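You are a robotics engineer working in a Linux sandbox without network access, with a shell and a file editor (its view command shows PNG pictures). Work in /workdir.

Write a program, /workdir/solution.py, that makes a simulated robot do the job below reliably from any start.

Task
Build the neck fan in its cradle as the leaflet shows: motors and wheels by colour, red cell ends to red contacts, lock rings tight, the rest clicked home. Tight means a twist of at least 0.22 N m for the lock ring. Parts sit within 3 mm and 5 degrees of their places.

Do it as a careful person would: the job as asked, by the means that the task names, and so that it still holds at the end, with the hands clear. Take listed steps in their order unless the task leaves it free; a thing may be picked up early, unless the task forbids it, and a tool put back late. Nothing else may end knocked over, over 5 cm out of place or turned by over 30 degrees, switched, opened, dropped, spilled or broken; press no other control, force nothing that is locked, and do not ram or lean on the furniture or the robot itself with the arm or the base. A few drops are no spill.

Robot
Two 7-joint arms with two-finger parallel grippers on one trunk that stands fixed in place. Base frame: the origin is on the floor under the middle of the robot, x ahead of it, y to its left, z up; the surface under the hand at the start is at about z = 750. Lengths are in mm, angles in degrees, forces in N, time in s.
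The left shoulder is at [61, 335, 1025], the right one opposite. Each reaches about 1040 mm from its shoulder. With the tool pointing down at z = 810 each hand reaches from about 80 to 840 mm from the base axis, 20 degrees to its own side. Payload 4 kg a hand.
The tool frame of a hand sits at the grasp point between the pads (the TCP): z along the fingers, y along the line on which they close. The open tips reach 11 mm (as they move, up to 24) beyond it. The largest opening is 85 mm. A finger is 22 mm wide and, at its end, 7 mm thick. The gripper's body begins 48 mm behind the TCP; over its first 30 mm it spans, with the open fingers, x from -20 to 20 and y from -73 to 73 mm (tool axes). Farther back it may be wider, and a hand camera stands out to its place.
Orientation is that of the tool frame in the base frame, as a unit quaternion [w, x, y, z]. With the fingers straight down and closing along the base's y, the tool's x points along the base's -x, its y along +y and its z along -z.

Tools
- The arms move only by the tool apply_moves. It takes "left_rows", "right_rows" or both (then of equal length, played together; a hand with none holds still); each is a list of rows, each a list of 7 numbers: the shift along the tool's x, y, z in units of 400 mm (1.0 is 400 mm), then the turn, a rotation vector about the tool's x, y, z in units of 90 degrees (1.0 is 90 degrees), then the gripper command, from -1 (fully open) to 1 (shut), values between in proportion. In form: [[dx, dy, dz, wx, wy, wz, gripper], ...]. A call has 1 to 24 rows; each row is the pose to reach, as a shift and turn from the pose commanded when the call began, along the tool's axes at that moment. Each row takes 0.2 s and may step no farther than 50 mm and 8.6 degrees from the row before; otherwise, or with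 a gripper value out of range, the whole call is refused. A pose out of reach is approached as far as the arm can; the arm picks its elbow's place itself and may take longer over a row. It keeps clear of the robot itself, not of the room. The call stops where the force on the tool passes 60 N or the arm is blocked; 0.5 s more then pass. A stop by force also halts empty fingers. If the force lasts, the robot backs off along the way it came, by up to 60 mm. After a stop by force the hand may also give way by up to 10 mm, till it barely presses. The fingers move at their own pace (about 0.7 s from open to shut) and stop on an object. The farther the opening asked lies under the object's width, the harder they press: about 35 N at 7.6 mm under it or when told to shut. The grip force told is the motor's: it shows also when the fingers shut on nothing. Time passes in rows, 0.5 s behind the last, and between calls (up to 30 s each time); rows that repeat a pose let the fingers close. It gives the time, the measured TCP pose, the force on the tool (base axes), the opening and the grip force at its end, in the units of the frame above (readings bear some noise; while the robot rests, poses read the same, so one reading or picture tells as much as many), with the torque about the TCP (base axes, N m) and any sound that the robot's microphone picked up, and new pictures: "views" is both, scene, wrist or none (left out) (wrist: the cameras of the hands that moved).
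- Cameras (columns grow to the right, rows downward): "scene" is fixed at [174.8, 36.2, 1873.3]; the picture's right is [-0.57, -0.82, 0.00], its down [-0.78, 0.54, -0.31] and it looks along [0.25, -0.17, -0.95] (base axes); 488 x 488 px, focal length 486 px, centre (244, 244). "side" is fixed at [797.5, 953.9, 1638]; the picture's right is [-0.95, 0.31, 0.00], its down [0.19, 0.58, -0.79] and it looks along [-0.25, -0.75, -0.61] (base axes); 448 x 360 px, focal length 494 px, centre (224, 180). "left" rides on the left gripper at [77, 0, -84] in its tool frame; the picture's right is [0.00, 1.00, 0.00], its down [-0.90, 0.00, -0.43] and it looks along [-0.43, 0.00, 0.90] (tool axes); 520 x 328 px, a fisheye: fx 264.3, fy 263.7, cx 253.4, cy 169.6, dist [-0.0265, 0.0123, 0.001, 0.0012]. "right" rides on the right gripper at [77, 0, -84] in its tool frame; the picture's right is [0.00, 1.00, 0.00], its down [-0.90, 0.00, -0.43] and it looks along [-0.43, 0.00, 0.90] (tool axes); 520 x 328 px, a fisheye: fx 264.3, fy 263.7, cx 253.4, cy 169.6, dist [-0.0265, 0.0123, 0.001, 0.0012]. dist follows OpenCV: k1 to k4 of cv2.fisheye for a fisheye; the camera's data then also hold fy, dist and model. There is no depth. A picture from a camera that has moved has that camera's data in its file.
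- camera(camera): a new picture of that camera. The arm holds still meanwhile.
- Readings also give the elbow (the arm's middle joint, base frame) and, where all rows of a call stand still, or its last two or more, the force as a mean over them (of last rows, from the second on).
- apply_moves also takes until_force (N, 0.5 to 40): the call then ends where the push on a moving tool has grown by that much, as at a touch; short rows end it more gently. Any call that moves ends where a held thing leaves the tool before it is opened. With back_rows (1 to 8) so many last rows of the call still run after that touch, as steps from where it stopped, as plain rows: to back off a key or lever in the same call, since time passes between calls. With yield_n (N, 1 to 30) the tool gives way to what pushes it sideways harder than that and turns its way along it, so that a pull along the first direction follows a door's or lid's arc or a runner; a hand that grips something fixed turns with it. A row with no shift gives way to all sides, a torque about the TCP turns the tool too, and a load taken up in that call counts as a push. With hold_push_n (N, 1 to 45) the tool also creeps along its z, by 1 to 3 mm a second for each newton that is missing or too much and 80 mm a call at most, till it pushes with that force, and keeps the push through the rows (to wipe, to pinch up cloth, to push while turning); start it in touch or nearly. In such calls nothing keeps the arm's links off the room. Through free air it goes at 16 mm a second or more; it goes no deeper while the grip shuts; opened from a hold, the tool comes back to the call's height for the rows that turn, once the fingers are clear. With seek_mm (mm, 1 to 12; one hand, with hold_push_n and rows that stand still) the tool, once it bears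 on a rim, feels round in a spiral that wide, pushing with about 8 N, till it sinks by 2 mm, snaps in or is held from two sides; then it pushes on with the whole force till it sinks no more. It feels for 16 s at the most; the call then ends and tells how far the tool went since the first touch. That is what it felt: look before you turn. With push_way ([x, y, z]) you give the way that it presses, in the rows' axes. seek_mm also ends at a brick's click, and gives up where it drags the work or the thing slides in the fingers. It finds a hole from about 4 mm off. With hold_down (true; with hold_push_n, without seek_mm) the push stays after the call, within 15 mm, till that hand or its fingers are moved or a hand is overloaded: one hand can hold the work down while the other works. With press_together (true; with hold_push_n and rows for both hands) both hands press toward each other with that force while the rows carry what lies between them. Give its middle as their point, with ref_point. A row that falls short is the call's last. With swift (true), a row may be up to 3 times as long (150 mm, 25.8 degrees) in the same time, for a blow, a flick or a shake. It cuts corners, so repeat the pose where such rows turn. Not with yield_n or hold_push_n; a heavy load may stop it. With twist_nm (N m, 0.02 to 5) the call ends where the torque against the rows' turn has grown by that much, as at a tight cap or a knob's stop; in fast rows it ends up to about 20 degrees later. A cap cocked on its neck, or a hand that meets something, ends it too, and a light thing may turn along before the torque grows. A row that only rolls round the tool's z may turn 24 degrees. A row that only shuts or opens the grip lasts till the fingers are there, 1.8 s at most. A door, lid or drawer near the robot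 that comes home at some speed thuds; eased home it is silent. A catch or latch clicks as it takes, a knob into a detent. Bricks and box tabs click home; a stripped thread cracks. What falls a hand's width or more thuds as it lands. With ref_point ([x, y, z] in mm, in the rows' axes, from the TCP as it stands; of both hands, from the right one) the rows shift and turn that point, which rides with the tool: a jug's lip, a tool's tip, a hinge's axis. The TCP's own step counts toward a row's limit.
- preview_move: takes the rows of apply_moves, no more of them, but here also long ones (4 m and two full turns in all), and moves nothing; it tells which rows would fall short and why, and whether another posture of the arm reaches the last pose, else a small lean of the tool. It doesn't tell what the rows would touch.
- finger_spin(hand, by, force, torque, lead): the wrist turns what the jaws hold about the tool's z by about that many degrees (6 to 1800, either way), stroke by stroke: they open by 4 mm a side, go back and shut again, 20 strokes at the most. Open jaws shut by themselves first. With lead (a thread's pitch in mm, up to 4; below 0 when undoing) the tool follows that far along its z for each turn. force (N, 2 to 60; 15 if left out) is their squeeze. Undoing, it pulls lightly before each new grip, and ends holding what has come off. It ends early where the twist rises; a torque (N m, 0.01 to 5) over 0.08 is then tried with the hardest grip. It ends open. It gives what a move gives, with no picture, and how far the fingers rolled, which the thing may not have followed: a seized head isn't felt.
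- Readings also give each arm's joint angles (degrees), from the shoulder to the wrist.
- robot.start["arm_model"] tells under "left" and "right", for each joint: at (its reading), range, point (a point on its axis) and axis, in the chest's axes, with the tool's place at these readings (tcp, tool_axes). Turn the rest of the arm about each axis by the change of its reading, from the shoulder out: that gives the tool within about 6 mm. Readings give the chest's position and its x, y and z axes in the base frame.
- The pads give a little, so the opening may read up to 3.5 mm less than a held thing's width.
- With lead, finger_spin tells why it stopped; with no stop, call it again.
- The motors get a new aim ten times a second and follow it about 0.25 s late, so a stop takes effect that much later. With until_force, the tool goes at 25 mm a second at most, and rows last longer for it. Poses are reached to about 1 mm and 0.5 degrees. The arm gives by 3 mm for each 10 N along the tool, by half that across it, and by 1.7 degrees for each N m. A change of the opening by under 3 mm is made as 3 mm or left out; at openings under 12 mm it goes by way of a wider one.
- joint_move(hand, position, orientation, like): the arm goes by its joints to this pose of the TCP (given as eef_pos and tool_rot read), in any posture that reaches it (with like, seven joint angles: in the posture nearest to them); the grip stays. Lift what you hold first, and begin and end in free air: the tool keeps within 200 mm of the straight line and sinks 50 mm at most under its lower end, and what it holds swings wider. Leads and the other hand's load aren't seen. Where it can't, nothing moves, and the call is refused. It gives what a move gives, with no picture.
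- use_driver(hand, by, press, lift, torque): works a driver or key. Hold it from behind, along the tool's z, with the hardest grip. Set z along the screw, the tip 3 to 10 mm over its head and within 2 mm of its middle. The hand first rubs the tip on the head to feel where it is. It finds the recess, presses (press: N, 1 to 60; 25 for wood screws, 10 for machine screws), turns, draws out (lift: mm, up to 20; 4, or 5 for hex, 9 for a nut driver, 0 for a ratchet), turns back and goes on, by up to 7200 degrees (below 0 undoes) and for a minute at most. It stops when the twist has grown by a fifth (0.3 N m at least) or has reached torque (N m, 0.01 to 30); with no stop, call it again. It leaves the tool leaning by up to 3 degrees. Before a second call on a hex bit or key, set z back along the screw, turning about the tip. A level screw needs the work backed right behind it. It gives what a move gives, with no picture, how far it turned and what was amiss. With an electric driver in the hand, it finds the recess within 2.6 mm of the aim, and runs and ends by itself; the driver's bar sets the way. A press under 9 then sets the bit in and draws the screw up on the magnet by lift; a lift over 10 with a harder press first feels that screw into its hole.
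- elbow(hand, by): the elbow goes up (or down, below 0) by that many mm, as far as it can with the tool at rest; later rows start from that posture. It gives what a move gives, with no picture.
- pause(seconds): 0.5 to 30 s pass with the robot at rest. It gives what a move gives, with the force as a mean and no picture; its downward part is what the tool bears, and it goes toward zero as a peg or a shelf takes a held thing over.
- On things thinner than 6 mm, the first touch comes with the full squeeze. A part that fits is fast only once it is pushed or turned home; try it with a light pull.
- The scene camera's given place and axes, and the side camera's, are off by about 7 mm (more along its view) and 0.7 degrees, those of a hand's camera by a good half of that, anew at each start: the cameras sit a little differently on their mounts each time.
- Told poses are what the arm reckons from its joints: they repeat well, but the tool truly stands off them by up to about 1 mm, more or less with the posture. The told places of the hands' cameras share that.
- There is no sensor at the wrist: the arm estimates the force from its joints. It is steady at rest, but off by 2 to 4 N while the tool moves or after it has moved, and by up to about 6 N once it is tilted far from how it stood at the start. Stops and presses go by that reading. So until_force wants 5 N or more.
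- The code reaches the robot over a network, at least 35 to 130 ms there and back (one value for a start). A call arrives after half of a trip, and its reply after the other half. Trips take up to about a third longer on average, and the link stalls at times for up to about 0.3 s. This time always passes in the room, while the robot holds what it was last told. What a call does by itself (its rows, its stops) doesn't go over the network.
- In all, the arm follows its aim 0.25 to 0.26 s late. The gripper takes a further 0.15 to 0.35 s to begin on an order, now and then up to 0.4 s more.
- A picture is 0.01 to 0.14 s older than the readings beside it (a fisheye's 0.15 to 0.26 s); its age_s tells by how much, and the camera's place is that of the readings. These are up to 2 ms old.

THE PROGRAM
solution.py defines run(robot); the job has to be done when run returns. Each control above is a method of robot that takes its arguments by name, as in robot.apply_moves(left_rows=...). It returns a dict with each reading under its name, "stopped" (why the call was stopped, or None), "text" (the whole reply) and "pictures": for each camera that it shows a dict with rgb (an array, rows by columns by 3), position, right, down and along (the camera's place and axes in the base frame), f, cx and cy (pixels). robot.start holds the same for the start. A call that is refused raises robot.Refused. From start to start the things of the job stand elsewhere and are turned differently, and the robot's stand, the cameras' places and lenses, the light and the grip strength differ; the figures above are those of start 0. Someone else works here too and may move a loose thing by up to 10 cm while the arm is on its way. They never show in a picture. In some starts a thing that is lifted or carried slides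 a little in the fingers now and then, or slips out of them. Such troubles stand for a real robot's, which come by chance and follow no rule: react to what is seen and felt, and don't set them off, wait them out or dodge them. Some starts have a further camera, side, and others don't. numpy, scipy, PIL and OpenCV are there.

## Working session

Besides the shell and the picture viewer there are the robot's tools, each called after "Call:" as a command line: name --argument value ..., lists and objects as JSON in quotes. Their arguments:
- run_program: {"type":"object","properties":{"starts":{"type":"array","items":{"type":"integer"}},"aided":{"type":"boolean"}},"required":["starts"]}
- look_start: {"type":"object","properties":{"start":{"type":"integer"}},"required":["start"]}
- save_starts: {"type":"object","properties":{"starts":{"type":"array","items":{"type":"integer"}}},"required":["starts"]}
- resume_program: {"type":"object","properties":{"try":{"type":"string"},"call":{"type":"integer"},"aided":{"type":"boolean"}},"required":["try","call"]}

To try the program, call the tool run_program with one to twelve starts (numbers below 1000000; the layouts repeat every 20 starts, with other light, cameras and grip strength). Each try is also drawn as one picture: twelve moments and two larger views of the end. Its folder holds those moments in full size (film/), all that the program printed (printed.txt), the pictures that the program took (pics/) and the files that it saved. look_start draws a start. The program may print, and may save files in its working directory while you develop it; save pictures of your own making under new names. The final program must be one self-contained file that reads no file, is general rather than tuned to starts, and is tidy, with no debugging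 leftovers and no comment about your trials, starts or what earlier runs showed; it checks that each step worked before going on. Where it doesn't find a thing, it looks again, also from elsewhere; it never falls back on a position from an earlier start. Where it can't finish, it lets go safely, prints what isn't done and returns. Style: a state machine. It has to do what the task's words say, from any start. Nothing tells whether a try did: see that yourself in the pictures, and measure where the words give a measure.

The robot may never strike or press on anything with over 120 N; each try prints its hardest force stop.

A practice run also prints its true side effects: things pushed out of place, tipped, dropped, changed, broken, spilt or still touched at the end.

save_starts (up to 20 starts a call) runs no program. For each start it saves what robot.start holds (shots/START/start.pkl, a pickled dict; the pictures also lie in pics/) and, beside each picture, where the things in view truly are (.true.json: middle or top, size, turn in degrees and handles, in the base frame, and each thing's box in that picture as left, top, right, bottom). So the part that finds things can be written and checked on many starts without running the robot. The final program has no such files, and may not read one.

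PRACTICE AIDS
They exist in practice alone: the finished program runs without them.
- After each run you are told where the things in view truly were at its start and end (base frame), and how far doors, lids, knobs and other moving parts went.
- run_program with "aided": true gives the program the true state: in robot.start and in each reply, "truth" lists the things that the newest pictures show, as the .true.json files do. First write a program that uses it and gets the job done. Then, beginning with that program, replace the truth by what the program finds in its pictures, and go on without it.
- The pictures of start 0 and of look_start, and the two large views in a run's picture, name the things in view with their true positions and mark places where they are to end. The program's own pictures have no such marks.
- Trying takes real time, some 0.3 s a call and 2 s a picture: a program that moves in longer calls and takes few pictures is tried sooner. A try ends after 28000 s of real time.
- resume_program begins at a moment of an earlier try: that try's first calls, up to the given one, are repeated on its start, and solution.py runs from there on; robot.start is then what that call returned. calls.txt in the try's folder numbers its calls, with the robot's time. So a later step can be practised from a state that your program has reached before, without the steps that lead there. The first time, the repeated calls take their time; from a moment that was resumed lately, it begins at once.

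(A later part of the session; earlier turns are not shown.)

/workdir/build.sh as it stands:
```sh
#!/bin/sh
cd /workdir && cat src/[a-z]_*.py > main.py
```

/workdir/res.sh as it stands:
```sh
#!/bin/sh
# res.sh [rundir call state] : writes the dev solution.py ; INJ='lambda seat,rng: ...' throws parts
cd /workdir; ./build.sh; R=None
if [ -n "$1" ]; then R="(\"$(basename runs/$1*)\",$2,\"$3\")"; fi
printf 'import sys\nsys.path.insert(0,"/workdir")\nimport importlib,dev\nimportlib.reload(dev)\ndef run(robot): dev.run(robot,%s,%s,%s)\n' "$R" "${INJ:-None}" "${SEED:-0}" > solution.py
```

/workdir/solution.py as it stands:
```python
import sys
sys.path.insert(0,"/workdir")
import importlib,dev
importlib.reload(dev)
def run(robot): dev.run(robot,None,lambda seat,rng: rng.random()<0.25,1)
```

```bash
cd /workdir; cat src/c_vision.py; cat t_lie.py dev.py
```

```text
# ---------------------------------------------------------------- seeing

# A hand's frame is its tool frame turned over: z points up the fingers, x away from the camera.
TOOL_IN_HAND = np.diag([-1.0, 1.0, -1.0])
CAMERA_IN_HAND = Pose(np.array([-77.0, 0.0, 84.5]), TOOL_IN_HAND @ np.array(
    [[0.0, -0.90259, -0.43051], [1.0, 0.0, 0.0], [0.0, -0.43051, 0.90259]]))
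MAP_STEP = 2.0


def colour_maps(rgb):
    """How well each pixel fits each colour, judged against the table's green."""
    log = np.log(cv2.GaussianBlur(rgb.astype(np.float32), (0, 0), 0.7) + 6)
    tones = np.dstack([log[..., 0] - log[..., 1], log[..., 2] - log[..., 1], log.mean(axis=2)])
    u, v, light = np.moveaxis(tones, 2, 0)
    green = (u < -0.15) & (v < -0.02) & (v > -0.35) & (light > 4.0)
    table = np.median(tones[green], axis=0) if green.sum() > 500 else (-0.3, -0.14, 5.0)
    u, v, light = np.moveaxis(tones - np.float32(table), 2, 0)
    grey = ramp(np.hypot(u - 0.28, v - 0.14), 0.22, 0.12)
    return {
        "table": ramp(np.hypot(u, v), 0.15, 0.08) * ramp(light, -0.85, -0.6),
        "grey": grey,
        "pale": grey * ramp(light, -0.35, -0.05),
        "dark": ramp(light, -0.25, -0.6),
        "red": ramp(u, 0.35, 0.65) * ramp(v, -0.25, -0.12),
        "blue": ramp(v - 0.5 * u, 0.08, 0.3),
        "lime": ramp(v, -0.1, -0.22) * ramp(u, 0.5, 0.35),
        "orange": ramp(v, -0.05, -0.2) * ramp(u, 0.35, 0.55),
        "tan": ramp(np.hypot(u - 0.44, v + 0.22), 0.24, 0.14),
    }


class View:
    """A picture of a hand's camera, with the hand's pose at that time."""

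    def __init__(self, arm, picture):
        self.arm, self.lens = arm, picture
        camera_axes = np.column_stack([picture["right"], picture["down"], picture["along"]])
        self.hand = Pose(arm.pose.at, Rotation.from_matrix(camera_axes @ CAMERA_IN_HAND.axes.T).as_matrix())
        rgb = picture["rgb"]
        self.image = cv2.GaussianBlur(np.sqrt(rgb.astype(np.float32) / 255), (0, 0), 0.6)
        self.colours = {name: np.uint8(255 * share) for name, share in colour_maps(rgb).items()}
        self.clear = np.zeros(rgb.shape[:2], np.uint8)
        cv2.circle(self.clear, (round(picture["cx"]), round(picture["cy"])), 255, 1, -1)
        self.clear[:5], self.clear[-5:], self.clear[:, :5], self.clear[:, -5:] = 0, 0, 0, 0
        inner, tip = arm.opening / 2, -finger_reach(arm.opening)
        for side in (-1, 1):
            sections = ((11, inner, inner + 8, tip), (13, inner, inner + 22, tip + 40), (20, inner, 75, 48))
            self.hide(self.hand([(x, side * y, z) for half, near, far, z in sections
                                 for x in (-half, half) for y in (near, far)]))
            for near, far in ((0, 20), (20, 75)):
                self.hide(self.hand([(x, side * y, 40) for x in (-22, 40) for y in (near, far)]))

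    @property
    def camera(self):
        return self.hand @ self.arm.mount

    def pixels(self, points):
        """Where points in the camera's frame show in the fisheye picture."""
        lens = self.lens
        radius = np.hypot(points[..., 0], points[..., 1]) + 1e-9
        angle = np.arctan2(radius, points[..., 2])
        bent = angle * np.polyval([*lens["dist"][::-1], 1.0], angle ** 2) / radius
        return points[..., :2] * bent[..., None] * (lens["f"], lens["fy"]) + (lens["cx"], lens["cy"])

    def project(self, points):
        return self.pixels(self.camera.inverse(points))

    def hide(self, points):
        """Takes what lies behind the hull of these points out of the picture."""
        hull = cv2.convexHull(np.clip(self.project(points), -2000, 2000).round().astype(np.int32))
        cv2.fillConvexPoly(self.clear, hull, 0)
        cv2.polylines(self.clear, [hull], True, 0, 7)

    def hide_edges(self, body, pose):
        """Takes the edges of a known thing out of the picture."""
        points, tangents = body.edges(pose.inverse(self.camera.at))
        ends = [self.project(pose(points + side * tangents)) for side in (-1.5, 1.5)]
        cv2.polylines(self.clear, np.stack(ends, axis=1).round().astype(np.int32), False, 0, 3)

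    def shows(self, pixels):
        height, width = self.clear.shape
        columns, rows = np.moveaxis(np.clip(pixels.round().astype(int), 0, (width - 1, height - 1)), -1, 0)
        return self.clear[rows, columns] > 0

    def colour_at(self, colour, pixels):
        """The colour's share at a grid of pixels; NaN where the picture doesn't show them."""
        name = colour.removeprefix("not ")
        share = cv2.remap(self.colours[name], pixels.astype(np.float32), None, cv2.INTER_LINEAR) / np.float32(255)
        return np.where(self.shows(pixels), share if name == colour else 1 - share, np.nan)


class TopView:
    """A picture laid out on the table, for matching probes against it."""

    def __init__(self, view, area, step=MAP_STEP):
        self.view, self.step = view, step
        self.places = np.stack(np.meshgrid(np.arange(area[0], area[1], step), np.arange(area[2], area[3], step),
                                           indexing="ij"), axis=-1)
        self.pixels, self.layers = {}, {}

    def pixels_at(self, z):
        if z not in self.pixels:
            self.pixels[z] = self.view.project(np.dstack([self.places, np.full(self.places.shape[:2], z)]))
        return self.pixels[z]

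    def layer(self, colour, z):
        if (colour, z) not in self.layers:
            self.layers[colour, z] = self.view.colour_at(colour, self.pixels_at(z))
        return self.layers[colour, z]

    def news(self, earlier, z):
        """1 where a thing shows that didn't in an earlier picture from the same place; NaN where either is blind."""
        now, then = (cv2.remap(top.view.image, top.pixels_at(z).astype(np.float32), None, cv2.INTER_LINEAR)
                     for top in (self, earlier))
        both = np.isfinite(self.layer("table", z) + earlier.layer("table", z))
        then *= np.median(now[both] / (then[both] + 1e-3), axis=0)
        kernel = np.ones((3, 3), np.uint8)
        change = np.maximum(now - cv2.dilate(then, kernel), cv2.erode(then, kernel) - now).max(axis=2)
        thing = self.layer("not table", z) * self.layer("not tan", z)
        return np.where(both, ramp(change, 0.015, 0.05) * thing, np.nan)

    def match(self, probes, period, base_z, least):
        """The scores and poses at which the probes fit, best first."""
        rows, columns = self.places.shape[:2]
        occupied = np.nan_to_num(self.layer("not table", base_z + 10)).astype(np.float32)
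        size = 2 * int(30 / self.step) + 1
        starts = np.argwhere(cv2.blur(occupied, (size, size)) > 0.03)
        found = []
        for yaw in np.arange(0, max(period, 1), 10.0):
            cells, score = starts, np.ones(len(starts))
            for probe in probes:
                offsets = (probe.points @ turn(z=yaw)[:2, :2].T / self.step).round().astype(int)
                index = np.clip(cells[:, None] + offsets, 0, (rows - 1, columns - 1))
                shares = self.layer(probe.colour, base_z + probe.z)[index[..., 0], index[..., 1]]
                seen = np.isfinite(shares).sum(axis=1)
                share = np.nansum(shares, axis=1) / np.maximum(seen, 0.9 * len(offsets))
                score = score * ramp(share / probe.share, 0.4, 1.0) * (0.97 + 0.03 * share)
                cells, score = cells[score > least], score[score > least]
            found += [(value, *self.places[row, column], yaw) for value, (row, column) in zip(score, cells)]
        return self.peaks(np.array(found).reshape(-1, 4), period, base_z)

    @staticmethod
    def peaks(found, period, base_z):
        peaks = []
        while len(found):
            score, x, y, yaw = found[found[:, 0].argmax()]
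            near = np.hypot(found[:, 1] - x, found[:, 2] - y) < 24
            top = found[near & (found[:, 0] > 0.93 * score)]
            yaw += wrap(top[:, 3] - yaw, period or 360.0).mean()
            peaks.append((score, Pose.of(top[:, 1].mean(), top[:, 2].mean(), base_z, yaw)))
            found = found[~near]
        return peaks


@dataclass(eq=False)
class Part:
    kind: Kind
    pose: Pose
    score: float

    @property
    def middle(self):
        return self.pose(self.kind.body.height / 2 * UP)


def spot_parts(view, area, least=0.35):
    """All loose parts that a picture shows within an area."""
    top = TopView(view, area)
    return [Part(kind, pose, score) for kind in KINDS
            for score, pose in top.match(kind.probes, kind.period, TABLE_Z, least)]


def spot_band(views):
    """The band's pose as the clearest of some pictures shows it, or None."""
    peaks = [peak for view in views for peak in TopView(view, WORK_AREA, 4.0).match(BAND_PROBES, 360.0, PLATE_Z, 0.6)]
    return max(peaks, key=lambda peak: peak[0])[1] if peaks else None


def distinct(parts):
    """Of sightings at one place, keeps the best."""
    kept = []
    for part in sorted(parts, key=lambda part: -part.score):
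        if all(distance(part.pose.at, other.pose.at) > 30 for other in kept):
            kept.append(part)
    return kept


def find_edges(view, pixels, normals, reach):
    """The nearest strong edge along each normal: its offset in pixels and its weight."""
    steps = np.arange(-reach - 1.5, reach + 1.6, 0.5)
    across = pixels[:, None] + normals[:, None] * steps[:, None]
    tangents = normals[:, None, ::-1] * (1, -1)
    profile = np.mean([cv2.remap(view.image, (across + side * tangents).astype(np.float32), None, cv2.INTER_CUBIC)
                       for side in (-1.5, 0, 1.5)], axis=0)
    slope, steps = np.linalg.norm(profile[:, 2:] - profile[:, :-2], axis=2), steps[1:-1]
    before, here, after, steps = slope[:, :-2], slope[:, 1:-1], slope[:, 2:], steps[1:-1]
    merit = ((here >= before) & (here > after)) * np.minimum(here, 0.08) * np.exp(-0.5 * (steps / (0.6 * reach)) ** 2)
    best = np.arange(len(pixels)), merit.argmax(axis=1)
    fraction = 0.25 * (before - after)[best] / np.minimum((before - 2 * here + after)[best], -1e-6)
    return steps[best[1]] + np.clip(fraction, -0.5, 0.5), (merit[best] > 0) * ramp(here[best], 0.012, 0.06)


def fit_edges(views, body, place, guess, spread, reaches):
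    """Fits a body's edges to pictures.

    place(view, values) is the body's pose in the camera's frame, and `spread` is how far each
    value may be off its guess. Returns the values and the share of the edges that were found.
    """
    values, spread = np.array(guess, float), np.array(spread, float)
    edges = [body.edges(place(view, values).inverse.at) for view in views]
    quality = 0.0
    for reach in reaches:
        slopes, offsets, weights = [], [], []
        for view, (points, tangents) in zip(views, edges):
            pose = place(view, values)
            seen = view.shows(view.pixels(pose(points)))
            if not seen.any():
                continue
            points, pixels = points[seen], view.pixels(pose(points[seen]))
            along = view.pixels(pose(points + 0.5 * tangents[seen])) - pixels
            normals = along[:, ::-1] * (-1, 1) / (np.linalg.norm(along, axis=1, keepdims=True) + 1e-9)
            offset, weight = find_edges(view, pixels, normals, reach)
            moved = [view.pixels(place(view, values + nudge)(points)) for nudge in 0.05 * np.eye(len(values))]
            slopes.append(((np.array(moved) - pixels) * normals).sum(axis=2).T / 0.05)
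            offsets.append(offset)
            weights.append(weight)
        if not slopes:
            return values, 0.0
        slopes, offsets, weights = map(np.concatenate, (slopes, offsets, weights))
        step = np.zeros(len(values))
        for _ in range(6):
            trust = weights / (1 + ((offsets - slopes @ step) / max(0.5, reach / 4)) ** 2)
            step = np.linalg.solve(slopes.T @ (slopes * trust[:, None]) + np.diag(spread ** -2),
                                   slopes.T @ (trust * offsets) + (guess - values) / spread ** 2)
        values = values + step
        quality = np.mean(weights * ramp(np.abs(offsets - slopes @ step), 1.5, 0.5))
    return values, float(quality)


def lie_guesses(kind, point, floors):
    """The poses from which a search for a fallen part sets out."""
    for roll, pitch in ((0, 0), *kind.lies):
        turns = (kind.period or 1.0) if (roll + pitch) % 180 == 0 else 360.0
        shifts = np.vstack([(0, 0), outline(7.0, 7.0)[0]] + ([outline(14.0, 7.0)[0]] if turns == 1 else []))
        for yaw, shift, floor in itertools.product(np.arange(0, turns, 20.0), shifts, floors):
            lie = Pose(np.zeros(3), turn(z=yaw) @ turn(roll, pitch))
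            hull = lie(kind.body.hull)
            centre = (hull.min(axis=0) + hull.max(axis=0)) / 2
            yield lie.shifted(np.append(point[:2] + shift - centre[:2], floor - hull[:, 2].min()))


def fit_lie(kind, views, guesses, room):
    """A part that may lie any way up, as the best fit from some guesses shows it."""
    body, middle = kind.body, Pose.of(z=kind.body.height / 2)

    def fit(guess, slack, reaches):
        """The part and its merit, which counts the edges that are found against those that are missing."""
        def pose_of(values):
            return Pose(values[:3], turn(*values[3:]) @ guess.axes) @ middle.inverse

        values, quality = fit_edges(views, body, lambda view, values: view.camera.inverse @ pose_of(values),
                                    [*(guess @ middle).at, 0, 0, 0], (5, 5, slack, 2 * slack, 2 * slack, 8), reaches)
        pose = pose_of(values)
        shown = np.concatenate([view.shows(view.project(pose(body.edges(pose.inverse(view.camera.at))[0])))
                                for view in views])
        score = quality * ramp(shown.mean(), 0.1, 0.4) - 0.1 * max(room.depth(pose(body.hull)) - 1, 0)
        return (score - 0.4) * math.sqrt(max(shown.sum(), 100)), Part(kind, pose, score)

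    def ranked(fits):
        return [part for _, part in sorted(fits, key=lambda fit: -fit[0])]

    flips = [middle @ Pose(z * UP, turn(x=180)) @ middle.inverse for z in (-4, -2, 0, 2, 4) if kind.lies]
    slides = [Pose.of(x=x) for x in range(-42, 43, 6) if kind.period and 0 < abs(x) < body.hull[:, 0].max()]
    best = ranked(fit(guess, slack, (12, 7, 4, 3)) for guess, slack in zip(guesses, itertools.cycle((2.0, 0.1))))
    for _ in range(3):
        poses = [part.pose for part in best[:8]] + [best[0].pose @ change for change in flips + slides]
        best = ranked(fit(pose, 2.0, (5, 3, 2, 2)) for pose in poses)
    return best[0]


def colour_share(kind, views, pose):
    """How much of a part that is supposed at a pose shows the colour of its kind, just inside its edges."""
    shares = []
    for view in views:
        points, _ = kind.body.edges(pose.inverse(view.camera.at))
        inward = kind.body.height / 2 * UP - points
        points = points + 1.5 * inward / np.linalg.norm(inward, axis=1, keepdims=True)
        shares += list(view.colour_at(kind.colour, view.project(pose(points))[None])[0])
    return float(mean_of(np.array(shares), 0.0))


def mean_of(layers, unseen):
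    """The mean of layers that are NaN where they show nothing."""
    count = np.isfinite(layers).sum(axis=0)
    return np.where(count > 0, np.nansum(layers, axis=0) / np.maximum(count, 1), unseen)


def new_things(views, earlier_views):
    """The middles of things that earlier pictures from the same places didn't show, the largest first."""
    layers = []
    for view, earlier in zip(views, earlier_views):
        top = TopView(view, WORK_AREA)
        near = np.linalg.norm(top.places - view.camera.at[:2], axis=2) < 330
        layers.append(np.where(near, top.news(TopView(earlier, WORK_AREA), TABLE_Z + 12), np.nan))
    blobs = (mean_of(layers, 0.0) > 0.6).astype(np.uint8)
    cv2.drawContours(blobs, cv2.findContours(blobs, cv2.RETR_EXTERNAL, cv2.CHAIN_APPROX_NONE)[0], -1, 1, cv2.FILLED)
    count, labels = cv2.connectedComponents(cv2.morphologyEx(blobs, cv2.MORPH_OPEN, np.ones((3, 3), np.uint8)))
    things = sorted((top.places[labels == label] for label in range(1, count)), key=len, reverse=True)
    return [(thing.min(axis=0) + thing.max(axis=0)) / 2 for thing in things if len(thing) > 25]


"""offline test of measure_lie on the looks of runs (cached in lie.pkl)"""
import sys,glob,pickle,os,re,time,numpy as np,rp,main as M
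from t_resc import strip
def cache(pats):
    out=[]
    for d in sorted(x for p in pats for x in glob.glob(f'runs/{p}*')):
        s,L=pickle.load(open(d+'/log.pkl','rb')); call=0; cams=sorted(rp.cams(L,'identify')+rp.cams(L,'recover')); seen=set()
        for l in open(d+'/trace.txt'):
            m=re.match(r'(\w+) #(\d+)',l)
            if m: call=int(m[2])
            m=re.match(r'  lie at \[([-\d.]+), ([-\d.]+)\] (\d)',l)
            if not m or m[3]=='0': continue
            p=np.array([float(m[1]),float(m[2])]); cs=[i for i in cams if i>call][:int(m[3])]; call=cs[-1]; st=L[cs[0]-1][4]
            if any(t['name']=='neck band' and abs(t['centre'][0]-550)>5 for t in st['truth']): break
            key=(st['kind'],*(p/6).round())
            if key in seen: continue
            seen.add(key); out.append(dict(run=d[5:],kind=st['kind'],point=p,close=[strip(L[i-1]) for i in cs],hunt=None,filled=st['filled'],old=l))
    pickle.dump(out,open('lie.pkl','wb')); print(len(out))
if sys.argv[1]=='cache': cache(sys.argv[2:]); sys.exit()
from t_resc import builder
S=pickle.load(open(sys.argv[1],'rb')); part,of=int(sys.argv[2]),int(sys.argv[3]); n0=0
for n,x in enumerate(S):
    on=M.within(M.PLATE.size,*M.Pose(*x['close'][0][4]['band']).inverse((*x['point'],0))[:2],25)
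    if not on and sys.argv[4]=='plate': continue
    n0+=1
    if n0%of!=part: continue
    b,V=builder(x); k=rp.K[x['kind']]; t0=time.time(); fl=M.fit_lie; got=[]; b.arm=V[0].arm
    b.steps=[r for st in M.STEPS if (r:=[s for s in st if s not in b.filled])]
    M.fit_lie=lambda *a:got.append(fl(*a)) or got[0]; r=b.measure_lie(k,x['point']); M.fit_lie=fl
    p=got[0]; t=rp.true(V[0],k.name,p.middle); e=np.abs(p.middle-t['centre']).max(); away=M.distance(t['centre'],x['point'])
    print(n,x['run'][-2:],k.name[-9:],'away%d z%d t%d>%d'%(away,t['centre'][2],t['tilt'],p.pose.tilt),'e%.0f q%.2f %.0fs'%(e,p.score,time.time()-t0),'take' if r else '-','SEAT' if r and b.seat_under(p) else '','WRONG' if r and e>3 else '',flush=True)
"""dev wrapper: logs states, fits and truth to trace.txt / log.pkl (keeps the tool reply short)"""
import sys,pickle,time,traceback,importlib,numpy as np
sys.path.insert(0,'/workdir')
import main as M
NM={'red wheel':'red blower wheel','blue wheel':'blue blower wheel','cell':'battery cell'}
OUT=[];LOG=[];ST={'truth':[],'t0':time.time()}
def say(*a): OUT.append(' '.join(str(np.round(x,2).tolist()) if isinstance(x,(np.ndarray,np.floating)) else (f'{x:.2f}' if isinstance(x,float) else str(x)) for x in a))
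def things(r):
    t=r.get('truth'); return (t['things'] if isinstance(t,dict) else t) or []
def near(name,p):
    c=[t for t in ST['truth'] if t['name']==NM.get(name,name)]
    if not c: return ''
    t=min(c,key=lambda t:np.linalg.norm(np.array(t['centre'])-p)); return f"TRUE {t['centre']} y{t['yaw']} t{t['tilt']} z{t['foot_top_z']}"
def hook(cls,name,after):
    f=getattr(cls,name)
    def g(s,*a,**k):
        r=f(s,*a,**k); after(s,r,*a,**k); return r
    setattr(cls,name,g)
def pp(p): return np.array([*p.at,p.yaw,p.pitch])
def snapshot(kw):
    b=ST['b']; arm=[a for a in b.arms if a.side==kw['camera']]
    if not arm: return None
    arm=arm[0]; P=lambda p:None if p is None else (p.at.copy(),p.axes.copy()); m=b.move
    return dict(state=ST['snap'][-1][0],mount=P(arm.mount),band=P(arm.band),held=P(b.held),kind=m and m.part.kind.name,pose=m and P(m.part.pose),gy=m and m.grasp_yaw,goal=m and P(m.goal),filled=[str(x) for x in b.filled],truth=ST['truth'])
import io,os,json
class Pk(pickle.Pickler):
    def persistent_id(s,o):
        if isinstance(o,M.Kind): return ('kind',o.name)
        if isinstance(o,M.Seat): return ('seat',str(o))
        if isinstance(o,M.Link): return ('link',0)
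        if isinstance(o,(M.View,M.Room)):
            if id(o) not in ST['big']: ST['big'][id(o)]=o
            return ('big',id(o))
def load_state(b,blob,big):
    made={}
    class U(pickle.Unpickler):
        def persistent_load(s,p):
            if p[0]=='kind': return [k for k in M.KINDS if k.name==p[1]][0]
            if p[0]=='seat': return [x for st in M.STEPS for x in st if str(x)==p[1]][0]
            if p[0]=='big':
                if p[1] not in made:
                    o=big[p[1]]
                    if isinstance(o,tuple):
                        class L: readings=o[2]
                        o=M.View(M.Arm(L,o[0]),o[1]); o.rd=L.readings
                    made[p[1]]=o
                return made[p[1]]
            return b.link if p[0]=='link' else None
    d=U(io.BytesIO(blob)).load()
    for a in d['arms']:
        fresh=M.Arm(b.link,a.side).__dict__; a.__dict__={**fresh,**a.__dict__}
    b.__dict__.update(d)
    if b.room: b.room.add(M.THREADS)
    for v in b.first_views: v.arm=[a for a in b.arms if a.side==v.arm.side][0]
def save_state(b,n):
    f=io.BytesIO(); Pk(f).dump(b.__dict__); ST['states'][len(LOG)+ST['base'],n]=f.getvalue()
def install(robot):
    call=M.Link.call
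    def logged(s,control,**kw):
        try: r=getattr(s.robot,control)(**kw)
        except Exception as e: say('   EXC',control,e); raise
        if 'left_eef_pos' in r and things(r) is not None: pass
        if things(r): ST['truth']=things(r)
        LOG.append((control,kw,r,r if 'left_eef_pos' in r else s.readings,snapshot(kw) if control=='camera' else None))
        ex=[l[:110] for l in r['text'].split('\n') if l.startswith(('heard','stopped','fingers rolled','the left tool','the right tool')) or 'reach' in l]
        ex=[l for l in ex if 'as much as was asked' not in l and 'force on the tool changed' not in l]
        if ex: say('     #%d'%(len(LOG)+ST['base']),*ex)
        class R:
            pass
        rr=R(); setattr(rr,control,lambda **k:r); real=s.robot; s.robot=rr
        try: return call(s,control,**kw)
        finally: s.robot=real
    M.Link.call=logged
    B=M.Builder
    for st in M.State:
        n=st.name.lower()
        if hasattr(B,n):
            def mk(n,f):
                def g(s):
                    say(f"{n} #{len(LOG)+ST['base']} t={s.link.readings['time_s']:.0f}"); ST['snap'].append((n,len(LOG))); save_state(s,n)
                    r=f(s)
                    if n=='plan' and r is M.State.INSPECT:
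                        m=s.move; say('== ',m.seat or 'RELAY '+m.part.kind.name,m.arm.side,'cost',float(m.cost),'from',pp(m.part.pose)[:4].round(),'gy',m.grasp_yaw,'goal',pp(m.goal).round())
                    if n=='survey': say('  parts',' | '.join(f"{p.kind.name} {p.pose.at[0]:.0f},{p.pose.at[1]:.0f} {p.score:.2f}" for p in s.parts))
                    if n=='grasp': say('  opening',s.move.arm.opening,'held',pp(s.held) if s.move.arm.holding else None)
                    return r
                return g
            setattr(B,n,mk(n,getattr(B,n)))
    ST['snap']=[]
    hook(M.Arm,'look',lambda s,r:setattr(r,'rd',{k:v for k,v in s.link.readings.items() if k.startswith(('left','right'))}))
    def tru(k,p):
        return near(k.name,p)
    fl=M.fit_lie
    def fit_lie(k,V,G,room):
        r=fl(k,V,G,room); c=r.middle; say('  lie at',np.round(np.median([g((0,0,k.body.height/2)) for g in G],axis=0)[:2]),len(V),'->',c.round(1),'tilt',round(r.pose.tilt),'q',float(r.score),'col',float(M.colour_share(k,V,r.pose)),tru(k,c)); return r
    M.fit_lie=fit_lie
    hook(B,'hunt',lambda s,r:say('  leads',[np.round(l[:2]).tolist() for l in s.leads]))
    hook(B,'pinch',lambda s,r,h,w,sh:say('  pinch',r,'width',float(w),'opening',s.arm.opening,'at',pp(h).round(),'tilt',round(h.tilt),'risk',float(s.grip_risk(h,w+6))) if not r or ST['snap'][-1][0]=='rescue' else None)
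    ld=B.lay_down
    def lay_down(s,way,hull):
        say('  way',way.arm.side,'cost',float(way.cost),'grip',pp(way.grip).round(),'release',pp(way.release).round(),'tilt',round(way.release.tilt)); ld(s,way,hull)
    B.lay_down=lay_down
    if ST.get('inject'):
        carry=B.carry; seen=set()
        def throw(s):
            m=s.move; rng=ST['rng']
            if m.seat is None or str(m.seat) in seen or not ST['inject'](m.seat,rng): return carry(s)
            seen.add(str(m.seat)); arm=m.arm; P=M.Pose; f=rng.uniform(.1,.8); p=(1-f)*m.part.pose.at[:2]+f*(arm.band@m.goal).at[:2]; p[0]=np.clip(p[0],380,600)
            on=M.within(M.PLATE.size,*arm.band.inverse((*p,0))[:2],130)
            pitch=rng.choice([-50,70,70,70]); z=(850 if on else 815)+rng.uniform(0,25); d=arm.bearing(p)+(100 if pitch>0 else 200); flick=rng.integers(2)
            say('   ! THROW at',p.round(),'pitch',pitch)
            arm.shift((880-arm.pose.at[2])*M.UP); arm.move(P.of(*p,900,d)); arm.move(P.of(*p,z,d,pitch)); arm.gap=85.; arm.holding=False; v=rng.uniform(-10,10,2)
            try: arm.play([P.of(*(p+v*i),z+4*i,d,pitch-np.sign(pitch)*22*max(0,i-2)*flick) for i in range(1,6)],swift=True)
            except M.Dropped: pass
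            arm.move(P.of(*p,900,d)); raise M.Dropped
        def slip(s):
            m=s.move; rng=ST['rng']
            if m.seat is None or str(m.seat) in seen: return carry(s)
            seen.add(str(m.seat))
            if not ST['inject'](m.seat,rng): return carry(s)
            arm=m.arm; P=M.Pose; k=m.part.kind; start=arm.pose.at.copy(); carry(s); over=arm.pose; home=arm.band@m.goal@s.held.inverse
            if rng.random()<0.5:
                h=rng.uniform(min(k.rim+8,over.at[2]-home.at[2]),over.at[2]-home.at[2]); off=rng.uniform(-3,3,2); tl=rng.uniform(-10,10,2)
                say('   ! SLIP over seat h',round(h),off.round(1),tl.round())
                p=P(home.at+(*off,h),M.turn(*tl,0)@home.axes); arm.move(p,hold=1); arm.set_gap(k.width+5); arm.move(P(p.at+(0,0,8),home.axes))
            else:
                d=rng.uniform(10,130); u=(start-over.at)*(1,1,0); u/=np.linalg.norm(u); say('   ! SLIP on the way d',round(d),(over.at+d*u).round())
                arm.move(over.shifted((d+36)*u),hold=1); arm.holding=False; arm.gap=k.width+8
                arm.play([over.shifted(max(d+36-18*i,-5)*u) for i in range(1,6)])
            arm.holding=False; raise M.Dropped
        B.carry=slip if ST.get('mode')=='slip' else throw
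    hook(B,'calibrate',lambda s,r,arm,v:say('  calib',arm.side,'q',r,'band',pp(arm.band)[[0,1,3]],'mount',arm.mount.at-M.CAMERA_IN_HAND.at,M.rotation_vector(M.CAMERA_IN_HAND.axes.T@arm.mount.axes)))
    hook(B,'gauge',lambda s,r,arm:say('  gauge',arm.side,float(arm.bias)))
    hook(B,'fit_part',lambda s,r,p,v:say('  fit',len(v),pp(r[0]),'q',r[1],near(p.kind.name,r[0].at) if len(v)==2 or r[1]<.3 else ''))
    def fh(s,r,v):
        k=s.move.part.kind; c=(0,0,k.body.height/2+.2); e=(v.hand@s.held)(c); t=[t for t in ST['truth'] if t['name']==NM.get(k.name,k.name)]
        t=min(t,key=lambda t:np.linalg.norm(t['centre']-e)) if t else None
        say('  held fit moved',r[0](c)-s.held(c),'q',r[1],*(('TRUE moved',(v.hand.axes.T@(t['centre']-e)).round(1),'tilt',t['tilt']) if t else ()))
    hook(B,'fit_held',fh)
    hook(B,'fit_band',lambda s,r,arm,v:say('  band',pp(r)[[0,1,3]],'same' if r is arm.band else ''))
    def rel(arm):
        b=ST['b']; m=b.move
        if not m or not m.seat or ST['snap'][-1][0] not in('insert','check','take_out','screw'): return arm.pose.at
        g=arm.band@m.goal
        if arm.holding: return (arm.pose@b.held).at-g.at
        return arm.pose.at-g((m.part.kind.body.height+M.finger_reach(arm.gap)+arm.bias)*M.UP)
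    hook(M.Arm,'lower',lambda s,r,t:say('    touch',rel(s)) if r else None)
    hook(M.Arm,'descend',lambda s,r,t,**k:say('    descended err',s.pose.at-t.at))
    ease=M.Arm.ease
    def e2(s): say('    pushed',rel(s),'load',s.load,'clicks',s.link.clicks); ease(s)
    M.Arm.ease=e2
    hook(M.Arm,'stir',lambda s,r,*a:say('    stir',*a))
    hook(M.Arm,'seek',lambda s,r,*a:say('    seek done'))
def run(robot,resume=None,inject=None,seed=0,mode='slip'):
    ST['mode']=mode
    ST['inject']=inject; ST['rng']=np.random.default_rng(seed+int(abs(robot.start['left_eef_pos'][0])*10)); ST['big']={}
    importlib.reload(M); OUT.clear(); LOG.clear(); install(robot); b=ST['b']=M.Builder(robot); c0=time.process_time(); ST['states']={}; ST['base']=0
    if things(robot.start): ST['truth']=things(robot.start)
    if resume:
        d,call,name=resume; ST['base']=call
        load_state(b,pickle.load(open(f'/workdir/runs/{d}/states.pkl','rb'))[call,name],pickle.load(open(f'/workdir/runs/{d}/big.pkl','rb')))
        M.Builder.locate=lambda s:M.State[name.upper()]
    try: b.run()
    except Exception: say(traceback.format_exc()); print(traceback.format_exc()[-600:])
    finally:
        say('cpu',time.process_time()-c0)
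        open('trace.txt','w').write('\n'.join(OUT)+'\n'); pickle.dump((robot.start,LOG),open('log.pkl','wb')); pickle.dump(ST['states'],open('states.pkl','wb'))
        pickle.dump({k:(o.arm.side,o.lens,o.rd) if isinstance(o,M.View) else o for k,o in ST['big'].items()},open('big.pkl','wb'))
```

```bash
cd /workdir; cat src/e_plan.py; ./res.sh 044_start92 1194 recover; cat solution.py; ls runs | tail -25
```

```text
# ---------------------------------------------------------------- planning

HAND_OUTLINE = np.array([(x, side * y, 70) for x, y in ((-100, 30), (-20, 73), (20, 73), (62, 30)) for side in (-1, 1)])
HAND_POINTS = np.vstack([at_height(grid((-20, 20), (-73, -40, 0, 40, 73)), 48)]
                        + [at_height(grid((-86, 0, 53), (-45, -22, 0, 22, 45)), z) for z in (84, 110, 135)]
                        + [at_height(outline(60.0, 30)[0], z) for z in range(170, 380, 30)])
FINGER_POINTS = np.array([(x, thickness, z) for x in (-11.5, -6, 0, 6, 11.5)
                          for thickness, z in ((0, 0), (4, 0), (8, 0), (10, 9), (14, 26), (19.5, 33), (31, 48))])
FINGER_HALF_WIDTH = 11.0
APPROACH_PLAY = 14.0
RELAY_COST = 40.0


def finger_points(opening):
    finger = FINGER_POINTS + (0, opening / 2, -finger_reach(opening))
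    return np.vstack([finger, finger * (1, -1, 1)])


@dataclass(eq=False)
class Move:
    """A way to bring a part to its seat, or to a free place on the table if `seat` is None."""
    cost: float
    arm: Arm
    part: Part
    grasp_yaw: float        # of the hand against the part
    goal: Pose              # of the part; in the band's frame if it goes to a seat
    seat: Seat = None


class Room:
    """A map of the table: the cradle with the band, small things, and big ones such as the leaflet."""
    STEP = 3.0

    def __init__(self, views, band, solids):
        covered, bare = [], []
        for view in views:
            top = TopView(view, WORK_AREA, self.STEP)
            covered.append(top.layer("not table", TABLE_Z + 10))
            bare.append(np.nan_to_num(top.layer("table", TABLE_Z)))
        self.places, self.to_band = top.places, band.inverse
        x, y, _ = np.moveaxis(self.to_band(np.dstack([self.places, np.zeros(self.places.shape[:2])])), 2, 0)
        self.plate = within(PLATE.size, x, y, 4)
        self.small = (mean_of(covered, 1.0) > 0.4) & ~self.plate
        hidden = (np.max(bare, axis=0) < 0.5) & ~within(PLATE.size, x, y, 15)
        self.big = cv2.morphologyEx(hidden.astype(np.uint8), cv2.MORPH_OPEN, np.ones((23, 23), np.uint8)) > 0
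        self.clearance = self.spread(~self.big) - self.spread(self.big)
        self.relief = self.core = np.full((301, 301), TABLE_Z)
        self.add(CRADLE + TUBES + THREADS + solids)

    def add(self, solids):
        """Enters solids in the relief, which has a height for every millimetre round the band."""
        places = np.dstack(np.mgrid[-150:151, -150:151])
        for solid in solids:
            self.relief = np.maximum(self.relief, PLATE_Z + solid.height_at(places))
        self.core = cv2.erode(self.relief, np.ones((5, 5), np.uint8))

    def relief_cells(self, points):
        cells = self.to_band(at_height(points[:, :2], 0.0))[:, :2].round().astype(int) + 150
        return tuple(np.clip(cells, 0, 300).T)

    def ground(self, points):
        """The height of the table, the cradle or the band under each point."""
        return self.relief[self.relief_cells(points)]

    def depth(self, points):
        """How far the deepest tenth of some points would lie inside the table, the cradle or the band."""
        return np.sort(self.core[self.relief_cells(points)] - points[:, 2])[-len(points) // 10:].mean()

    def spread(self, mask):
        return self.STEP * cv2.distanceTransform(mask.astype(np.uint8), cv2.DIST_L2, 5)

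    def cells(self, points):
        cells = ((points[:, :2] - self.places[0, 0]) / self.STEP).round().astype(int)
        return tuple(np.clip(cells, 0, np.array(self.small.shape) - 1).T)

    def leave_out(self, part):
        """Takes a part off the map."""
        footprint = np.zeros(self.small.shape, np.uint8)
        corners = np.column_stack(self.cells(part.pose(part.kind.body.hull))[::-1]).astype(np.int32)
        cv2.fillConvexPoly(footprint, cv2.convexHull(corners), 1)
        self.small &= self.spread(footprint == 0) > 9

    def clash(self, points):
        """Grows with the number of points that would lie in things, and with how deep."""
        cells = self.cells(points)
        heights = np.select([self.big[cells], self.small[cells]], [TABLE_Z + 120, TABLE_Z + 22], self.ground(points))
        return np.sum(np.sqrt(np.clip(heights + 1.5 - points[:, 2], 0, 20))) / 2

    def crowding(self, hand):
        """Grows as the hand comes near to a big thing or over it."""
        return np.sum(np.maximum(20 - self.clearance[self.cells(hand(HAND_OUTLINE))], 0)) / 15

    def free_place(self, arms):
        """The place in reach of both arms that has most bare table round it."""
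        room = self.spread(~self.small & ~self.plate)
        for arm in arms:
            away = np.linalg.norm(self.places - arm.shoulder[:2], axis=2)
            room[(away < 290) | (away > 640)] = 0
        return self.places.reshape(-1, 2)[room.argmax()]


def grasp_pose(arm, kind, pose, grasp_yaw):
    """The hand's pose for gripping a part."""
    height = kind.grip_z + finger_reach(kind.width)
    hand = arm.leaning(Pose.of(*pose(height * UP), pose.yaw + grasp_yaw))
    corner = FINGER_HALF_WIDTH * abs(hand.axes[2, 0])
    return Pose(pose((kind.grip_z + corner) * UP) + finger_reach(kind.width) * hand.axes[:, 2], hand.axes)


def in_hand(hand, pose, grasp_yaw):
    """The part's pose in the hand once the fingers have centred and squared it."""
    x, _, z = hand.inverse(pose.at)
    up = hand.axes.T @ pose.axes[:, 2]
    return held_pose((x, 0.0, z, math.degrees(math.atan2(up[0], up[2]))), grasp_yaw)


def held_pose(values, grasp_yaw):
    return Pose.of(*values[:3], pitch=values[3]) @ Pose.of(yaw=-grasp_yaw)


def posture_cost(arm, hand, room):
    twist = arm.twist(hand)
    outward = (180 - twist) * arm.sign      # turning this way swings the elbow out to the side
    if not -135 < outward < (135 if arm.side == "left" else 108) or arm.stretch(hand) > WRIST_RANGE[1] + 8:
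        return math.inf
    across = -arm.sign * hand.at[1]         # toward the other hand's place of rest
    if across > 260:
        return math.inf
    return ((outward / 80) ** 4 + (outward / 120) ** 2 + 2 * ramp(arm.stretch(hand), 620, 720)
            + 4 * ramp(across, 140, 260) + room.crowding(hand))


def grasp_cost(arm, part, hand, room, others):
    lean_x, lean_y = np.degrees(hand.axes[2, :2])
    opened = hand(finger_points(part.kind.width + APPROACH_PLAY))
    if math.hypot(lean_x, lean_y) > 9 or np.any(opened[:, 2] < room.ground(opened)):
        return math.inf
    inner = part.kind.width / 2
    fingers = hand(at_height(grid((-13, 0, 13), np.outer((-1, 1), inner + np.array([4, 11, 18])).ravel()), 0.0))
    obstacles = [(other.pose, other.kind.body.hull[:, :2].max(axis=0) if other.kind.period else
                  other.kind.body.hull[:, 0].max()) for other in others if other is not part]
    clutter = sum(within(size, *pose.inverse(fingers)[:, :2].T, margin).sum()
                  for pose, size in obstacles + [(arm.band, PLATE.size)] for margin in (2, 8))
    return posture_cost(arm, hand, room) + (lean_x / 3) ** 2 + (lean_y / 1.5) ** 2 + clutter


def turns_of(kind):
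    """The turns of a part about its upright axis that leave it as it is."""
    return np.arange(0.0, 360.0, kind.period or 15.0)


def grasp_yaws(kind):
    return (0.0, 180.0) if kind.period else turns_of(kind)


def grasps(arm, part, room, others):
    """Cost, turn against the part and the part's pose in the hand, for each way of gripping it."""
    found = []
    for grasp_yaw in grasp_yaws(part.kind):
        hand = grasp_pose(arm, part.kind, part.pose, grasp_yaw)
        cost = grasp_cost(arm, part, hand, room, others)
        if cost < math.inf:
            found.append((cost, grasp_yaw, in_hand(hand, part.pose, grasp_yaw)))
    return sorted(found, key=lambda grasp: grasp[0])[:2]


def best_move(arms, part, seat, room, others):
    """The easiest way for one arm to bring a part to its seat; None if there is none."""
    moves = []
    for arm in arms:
        for (cost, grasp_yaw, held), yaw in itertools.product(grasps(arm, part, room, others), turns_of(part.kind)):
            goal = seat.pose @ Pose.of(yaw=yaw)
            hand = arm.band @ goal @ held.inverse
            outlook = distance((hand @ arm.mount).at, arm.band.at) / 100
            moves.append(Move(cost + posture_cost(arm, hand, room) + outlook, arm, part, grasp_yaw, goal, seat))
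    return min((move for move in moves if move.cost < math.inf), key=lambda move: move.cost, default=None)


def best_relay(arms, part, seat, place, room, others):
    """The easiest way to lay a part down at a place from which it can be brought to its seat."""
    moves = []
    for yaw in np.arange(0.0, 360.0, 20.0):
        goal = Pose.of(*place, TABLE_Z, yaw)
        onward = best_move(arms, replace(part, pose=goal), seat, room, [])
        for arm in arms if onward else ():
            for cost, grasp_yaw, held in grasps(arm, part, room, others):
                cost += posture_cost(arm, goal @ held.inverse, room) + onward.cost
                moves.append(Move(cost, arm, part, grasp_yaw, goal))
    return min((move for move in moves if move.cost < math.inf), key=lambda move: move.cost, default=None)


# A fallen part is first laid where there is room, and the right way round. There it is gripped
# with the hand leaning to one side and let go with the hand leaning to the other.
GRIP_LEAN, LAY_LEAN, ROLL_LEAN = 52.0, 72.0, 40.0
TURNING_TWIST = 270.0
SHIFT_COST = 8.0
MOST_TAPER = 5.0        # by how much a part may narrow over the first few millimetres of the pads


@dataclass(eq=False)
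class Rescue:
    """A way to bring a fallen or hemmed-in part nearer to standing free and upright on the table."""
    cost: float
    arm: Arm
    grip: Pose
    width: float
    opening: float
    release: Pose           # of the hand; its height is settled once the part is held


def closing_ways(part):
    """The directions, none of them steep, along which the fingers can close on a part."""
    axes = (part.pose @ part.kind.body.frame).axes
    sides = axes.T[:2] if part.kind is BOARD else axes.T     # not on the button
    ways = [*sides, *-sides]
    if np.isscalar(part.kind.body.solids[0].size):
        axis = axes[:, 2]
        level = turn(z=math.degrees(math.atan2(axis[1], axis[0])))[:, 1]
        ways = [axis, -axis] + [turn(*(angle * axis)) @ level for angle in range(0, 360, 15)]
    return [way for way in ways if abs(way[2]) < 0.6]


def pinches(part, axes, room):
    """Cost, pose, width and opening of each grip with these axes; the best take in the part's widest place."""
    x, y, z = (part.pose(part.kind.body.hull) @ axes).T
    middle = (x.min() + x.max()) / 2
    shifts = [shift for shift in (-2, 2, *range(-40, 41, 4)) if abs(shift) < np.ptp(x) / 2]
    for shift, tips in itertools.product(shifts, np.arange(z.min() + 2, z.max() - 4, 2.0)):
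        off_centre = np.abs(x - middle - shift)
        held, near = (off_centre < 8) & (z > tips + 3.5), (off_centre < 12) & (z > tips - 1)
        if not held.any() or (taper := np.ptp(y[near]) - np.ptp(y[held])) > MOST_TAPER:
            continue
        width, centre = np.ptp(y[near]), (y[near].min() + y[near].max()) / 2
        depth = z[near & (np.abs(y - centre) > width / 2 - 0.6)].mean() - tips
        hand = Pose(axes @ (middle + shift, centre, tips + finger_reach(width)), axes)
        cost = 4 * ramp(taper, 0.6, 2.0) + taper / 2 + abs(depth - 7) / 4 + abs(shift) / 12 + width / 40
        for play in (APPROACH_PLAY, 6.0, 3.5) if 12 < width < FULL_OPENING - APPROACH_PLAY else ():
            clash = room.clash(hand(np.vstack([finger_points(width), finger_points(width + play), HAND_POINTS])))
            yield cost + clash + 12 / play, hand, width, width + play
            if not clash:
                break


def turning_cost(arm, place, yaw, room):
    """How badly a place suits for turning a part over."""
    if not 320 < distance(place, arm.shoulder) < 580 or not -60 < arm.sign * place[1] < 430:
        return math.inf
    over = Pose.of(*place[:2], TABLE_Z + 30, yaw)
    hands = over @ Pose.of(pitch=-GRIP_LEAN), over @ Pose.of(yaw=180, pitch=LAY_LEAN)
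    landing = over(at_height(grid(range(-84, 61, 12), range(-54, 55, 12)), -14))
    return (sum(room.clash(hand(HAND_POINTS)) for hand in hands) + room.clash(landing) / 2 + room.crowding(over)
            + abs(distance(place, arm.shoulder) - 440) / 100)


def shifts(arm, part, room):
    """The ways to lay a part where there is room; one gripped by top and bottom is tipped toward upright."""
    place_cost, place = min(((turning_cost(arm, place, arm.bearing(place) + TURNING_TWIST, room), tuple(place))
                             for place in room.places[::6, ::6].reshape(-1, 2)))
    for way, pitch in itertools.product(closing_ways(part), (0, -35, 35)):
        axes = turn(z=math.degrees(math.atan2(-way[0], way[1]))) @ turn(x=math.degrees(math.asin(way[2])))
        hand = arm.leaning(Pose(part.middle + 15 * UP, axes @ turn(y=pitch)))
        up = turn(y=pitch) @ hand.axes.T @ part.pose.axes[:, 2]
        twist, roll = TURNING_TWIST - (180 if up[0] > 0 else 0), 0.0
        if up[2] > 0.8:
            twist = 180.0
        elif abs(up[1]) > 0.8:
            twist, roll = 180.0, math.copysign(ROLL_LEAN, up[1])
        release = Pose(np.append(place, TABLE_Z), turn(z=arm.bearing(place) + twist) @ turn(x=roll) @ turn(y=pitch))
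        cost = SHIFT_COST + place_cost + posture_cost(arm, hand, room) + 4 * abs(way[2]) + abs(pitch) / 10
        if roll and part.kind.body.height > part.kind.width:    # a slender part falls back on its side
            cost += SHIFT_COST
        for extra, *grip in pinches(part, hand.axes, room) if cost < math.inf else ():
            yield Rescue(cost + extra, arm, *grip, arm.leaning(release))


def turnings(arm, part, room):
    """The ways to turn a part over where it lies."""
    tilt = part.pose.tilt
    lean = LAY_LEAN if tilt > 140 else LAY_LEAN - 10
    for way in closing_ways(part):
        over = Pose.of(*part.middle + 15 * UP, math.degrees(math.atan2(-way[0], way[1])))
        up = over.axes.T @ part.pose.axes[:, 2]
        if tilt > 30 and up[0] < 0.2 and abs(up[1]) < 0.15 and abs(arm.twist(over) - TURNING_TWIST) < 18:
            hand = arm.leaning(over @ Pose.of(pitch=-np.clip(tilt - lean, 0, GRIP_LEAN)))
            cost = turning_cost(arm, over.at, over.yaw, room)
            for extra, grip, *widths in pinches(part, hand.axes, room) if cost < math.inf else ():
                yield Rescue(cost + extra, arm, grip, *widths, Pose.of(*grip.at[:2], TABLE_Z, over.yaw + 180, lean))


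import sys
sys.path.insert(0,"/workdir")
import importlib,dev
importlib.reload(dev)
def run(robot): dev.run(robot,("044_start92",1194,"recover"),None,0)
042_start73
042_start74
042_start75
042_start76
042_start77
042_start78
043_start80
043_start81
043_start82
043_start83
043_start84
043_start85
043_start86
043_start87
043_start88
043_start89
044_start90
044_start91
044_start92
044_start93
044_start94
044_start95
044_start96
044_start97
044_start99
```

Call:
resume_program --try "044_start92" --call 1194 --aided true

```text
start 92: the program ran to its end; ended at 2240 s after 266 calls; force stops 0; side effects: none; picture: runs/045_start92/film.png
truly, at the start (base frame, mm): intake grille middle [666.0, -244.0, 759.0], turned -118.0 degrees; intake grille middle [337.0, 34.0, 759.0], turned 12.0 degrees; red motor middle [308.0, -65.0, 761.0], turned 1.0 degrees; blue motor middle [478.0, 165.0, 761.0], turned -129.0 degrees; red blower wheel middle [412.0, -217.0, 761.0], turned -31.0 degrees; blue blower wheel middle [380.0, 175.0, 761.0], turned 119.0 degrees; lock ring middle [595.0, -335.0, 758.0], turned 14.0 degrees; lock ring middle [598.0, 344.0, 758.0], turned -112.0 degrees; battery cell middle [561.0, -238.0, 763.0], turned -114.0 degrees; battery cell middle [618.0, 197.0, 762.0], turned -83.0 degrees; arm cover middle [386.0, -141.0, 759.0], turned -71.0 degrees; arm cover middle [485.0, 455.0, 759.0], turned 122.0 degrees; switch board middle [419.0, 321.0, 764.0], turned 23.0 degrees; switch cover middle [364.0, -403.0, 759.0], turned -77.0 degrees; neck band middle [550.0, -29.0, 772.0], turned 0.0 degrees; cell rest middle [561.0, -238.0, 754.0], turned -24.0 degrees
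truly, at the end (base frame, mm): intake grille middle [482.0, -125.0, 792.0], turned -61.0 degrees; intake grille middle [618.0, -125.0, 792.0], turned 13.0 degrees; red motor middle [482.0, -125.0, 780.0], turned 66.0 degrees; blue motor middle [618.0, -125.0, 780.0], turned 95.0 degrees; red blower wheel middle [482.0, -125.0, 786.0], turned -1.0 degrees; blue blower wheel middle [618.0, -125.0, 786.0], turned 119.0 degrees; lock ring middle [618.0, -125.0, 787.0], turned 61.0 degrees; lock ring middle [482.0, -125.0, 787.0], turned -121.0 degrees; battery cell middle [482.0, -41.0, 772.0], turned 1.0 degrees; battery cell middle [618.0, -41.0, 772.0], turned 0.0 degrees; arm cover middle [618.0, -41.0, 776.0], turned 0.0 degrees; arm cover middle [482.0, -41.0, 776.0], turned 0.0 degrees; switch board middle [549.0, 79.0, 780.0], turned 0.0 degrees; switch cover middle [549.0, 79.0, 781.0], turned 0.0 degrees; cell rest middle [561.0, -238.0, 754.0], turned -24.0 degrees; cell rest middle [567.0, 186.0, 754.0], turned 19.0 degrees
The lock ring has slipped out of the fingers.
The neck fan is built.
```

```bash
cd /workdir; grep -v '^    ' runs/045_start92/trace.txt | head -24 | cut -c1-200; ./res.sh 044_start95 623 recover
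```

```text
recover #1194 t=1740
hunt #1196 t=1742
  leads [[616.0, -125.0], [595.0, -336.0]]
identify #1224 t=1775
  lie at [616.0, -125.0] 3 -> [618.0, -125.1, 790.8] tilt 180 q 0.51 col 0.99 TRUE [618.0, -125.0, 791.0] y73.0 t0 z[783.0, 799.0]
  lie at [595.0, -336.0] 3 -> [592.5, -339.0, 778.9] tilt 90 q 0.00 col 0.00 TRUE [618.0, -125.0, 791.0] y73.0 t0 z[783.0, 799.0]
settle #1236 t=1813
screw #1241 t=1827
check #1243 t=1896
plan #1250 t=1903
==  lock ring (red side) left cost 1.35 from [599.0, 344.0, 750.0, -0.0] gy 180.0 goal [-68.0, -96.0, 21.0, -0.0, -0.0]
inspect #1250 t=1903
  fit 1 [598.02, 344.26, 750.0, 0.0, -0.0] q 0.88 
  fit 1 [598.38, 344.33, 750.0, 0.0, -0.0] q 0.81 
  fit 2 [598.25, 344.32, 750.0, 0.0, -0.0] q 0.83 TRUE [598.0, 344.0, 758.0] y-112.0 t0 z[750.0, 766.0]
grasp #1256 t=1912
  opening 58.40 held [-0.4, 0.0, -24.0, -180.0, 0.11]
carry #1259 t=1917
align #1262 t=1926
  held fit moved [-0.14, -0.15, 0.0] q 0.67 TRUE moved [-0.5, -0.6, 0.6] tilt 0
  band [549.63, -29.87, -0.03] 
insert #1263 t=1926
screw #1269 t=1932
check #1271 t=1992
```

Call:
resume_program --try "044_start95" --call 623 --aided true

```text
start 95: the program ran to its end; ended at 1343 s after 211 calls; force stops 0; side effects: none; picture: runs/046_start95/film.png
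truly, at the start (base frame, mm): intake grille middle [555.0, -529.0, 759.0], turned -100.0 degrees; intake grille middle [280.0, 263.0, 759.0], turned 113.0 degrees; red motor middle [455.0, -182.0, 761.0], turned -144.0 degrees; blue motor middle [399.0, 116.0, 761.0], turned 67.0 degrees; red blower wheel middle [493.0, -285.0, 761.0], turned -39.0 degrees; blue blower wheel middle [452.0, 272.0, 761.0], turned -69.0 degrees; lock ring middle [726.0, -329.0, 758.0], turned -88.0 degrees; lock ring middle [539.0, 322.0, 758.0], turned 144.0 degrees; battery cell middle [656.0, -231.0, 759.0], turned -137.0 degrees; battery cell middle [512.0, 128.0, 759.0], turned -108.0 degrees; arm cover middle [325.0, -110.0, 759.0], turned -66.0 degrees; arm cover middle [616.0, 249.0, 759.0], turned 178.0 degrees; switch board middle [410.0, 483.0, 764.0], turned -161.0 degrees; switch cover middle [332.0, -271.0, 759.0], turned 71.0 degrees; cell rest middle [520.0, 168.0, 754.0], turned -2.0 degrees; cell rest middle [560.0, -215.0, 754.0], turned 0.0 degrees
truly, at the end (base frame, mm): intake grille middle [618.0, -125.0, 792.0], turned -25.0 degrees; intake grille middle [482.0, -125.0, 792.0], turned 128.0 degrees; red blower wheel middle [482.0, -125.0, 786.0], turned 16.0 degrees; blue blower wheel middle [618.0, -125.0, 786.0], turned -99.0 degrees; lock ring middle [618.0, -125.0, 787.0], turned -39.0 degrees; lock ring middle [482.0, -125.0, 787.0], turned 132.0 degrees; battery cell middle [482.0, -41.0, 772.0], turned 0.0 degrees; battery cell middle [618.0, -41.0, 773.0], turned 4.0 degrees; arm cover middle [618.0, -41.0, 776.0], turned 0.0 degrees; arm cover middle [482.0, -41.0, 776.0], turned -180.0 degrees; switch board middle [549.0, 79.0, 780.0], turned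 -180.0 degrees; switch cover middle [549.0, 79.0, 781.0], turned 0.0 degrees; cell rest middle [560.0, -215.0, 754.0], turned 0.0 degrees; cell rest middle [520.0, 168.0, 754.0], turned -2.0 degrees
The arm cover has slipped out of the fingers.
The neck fan is built.
```

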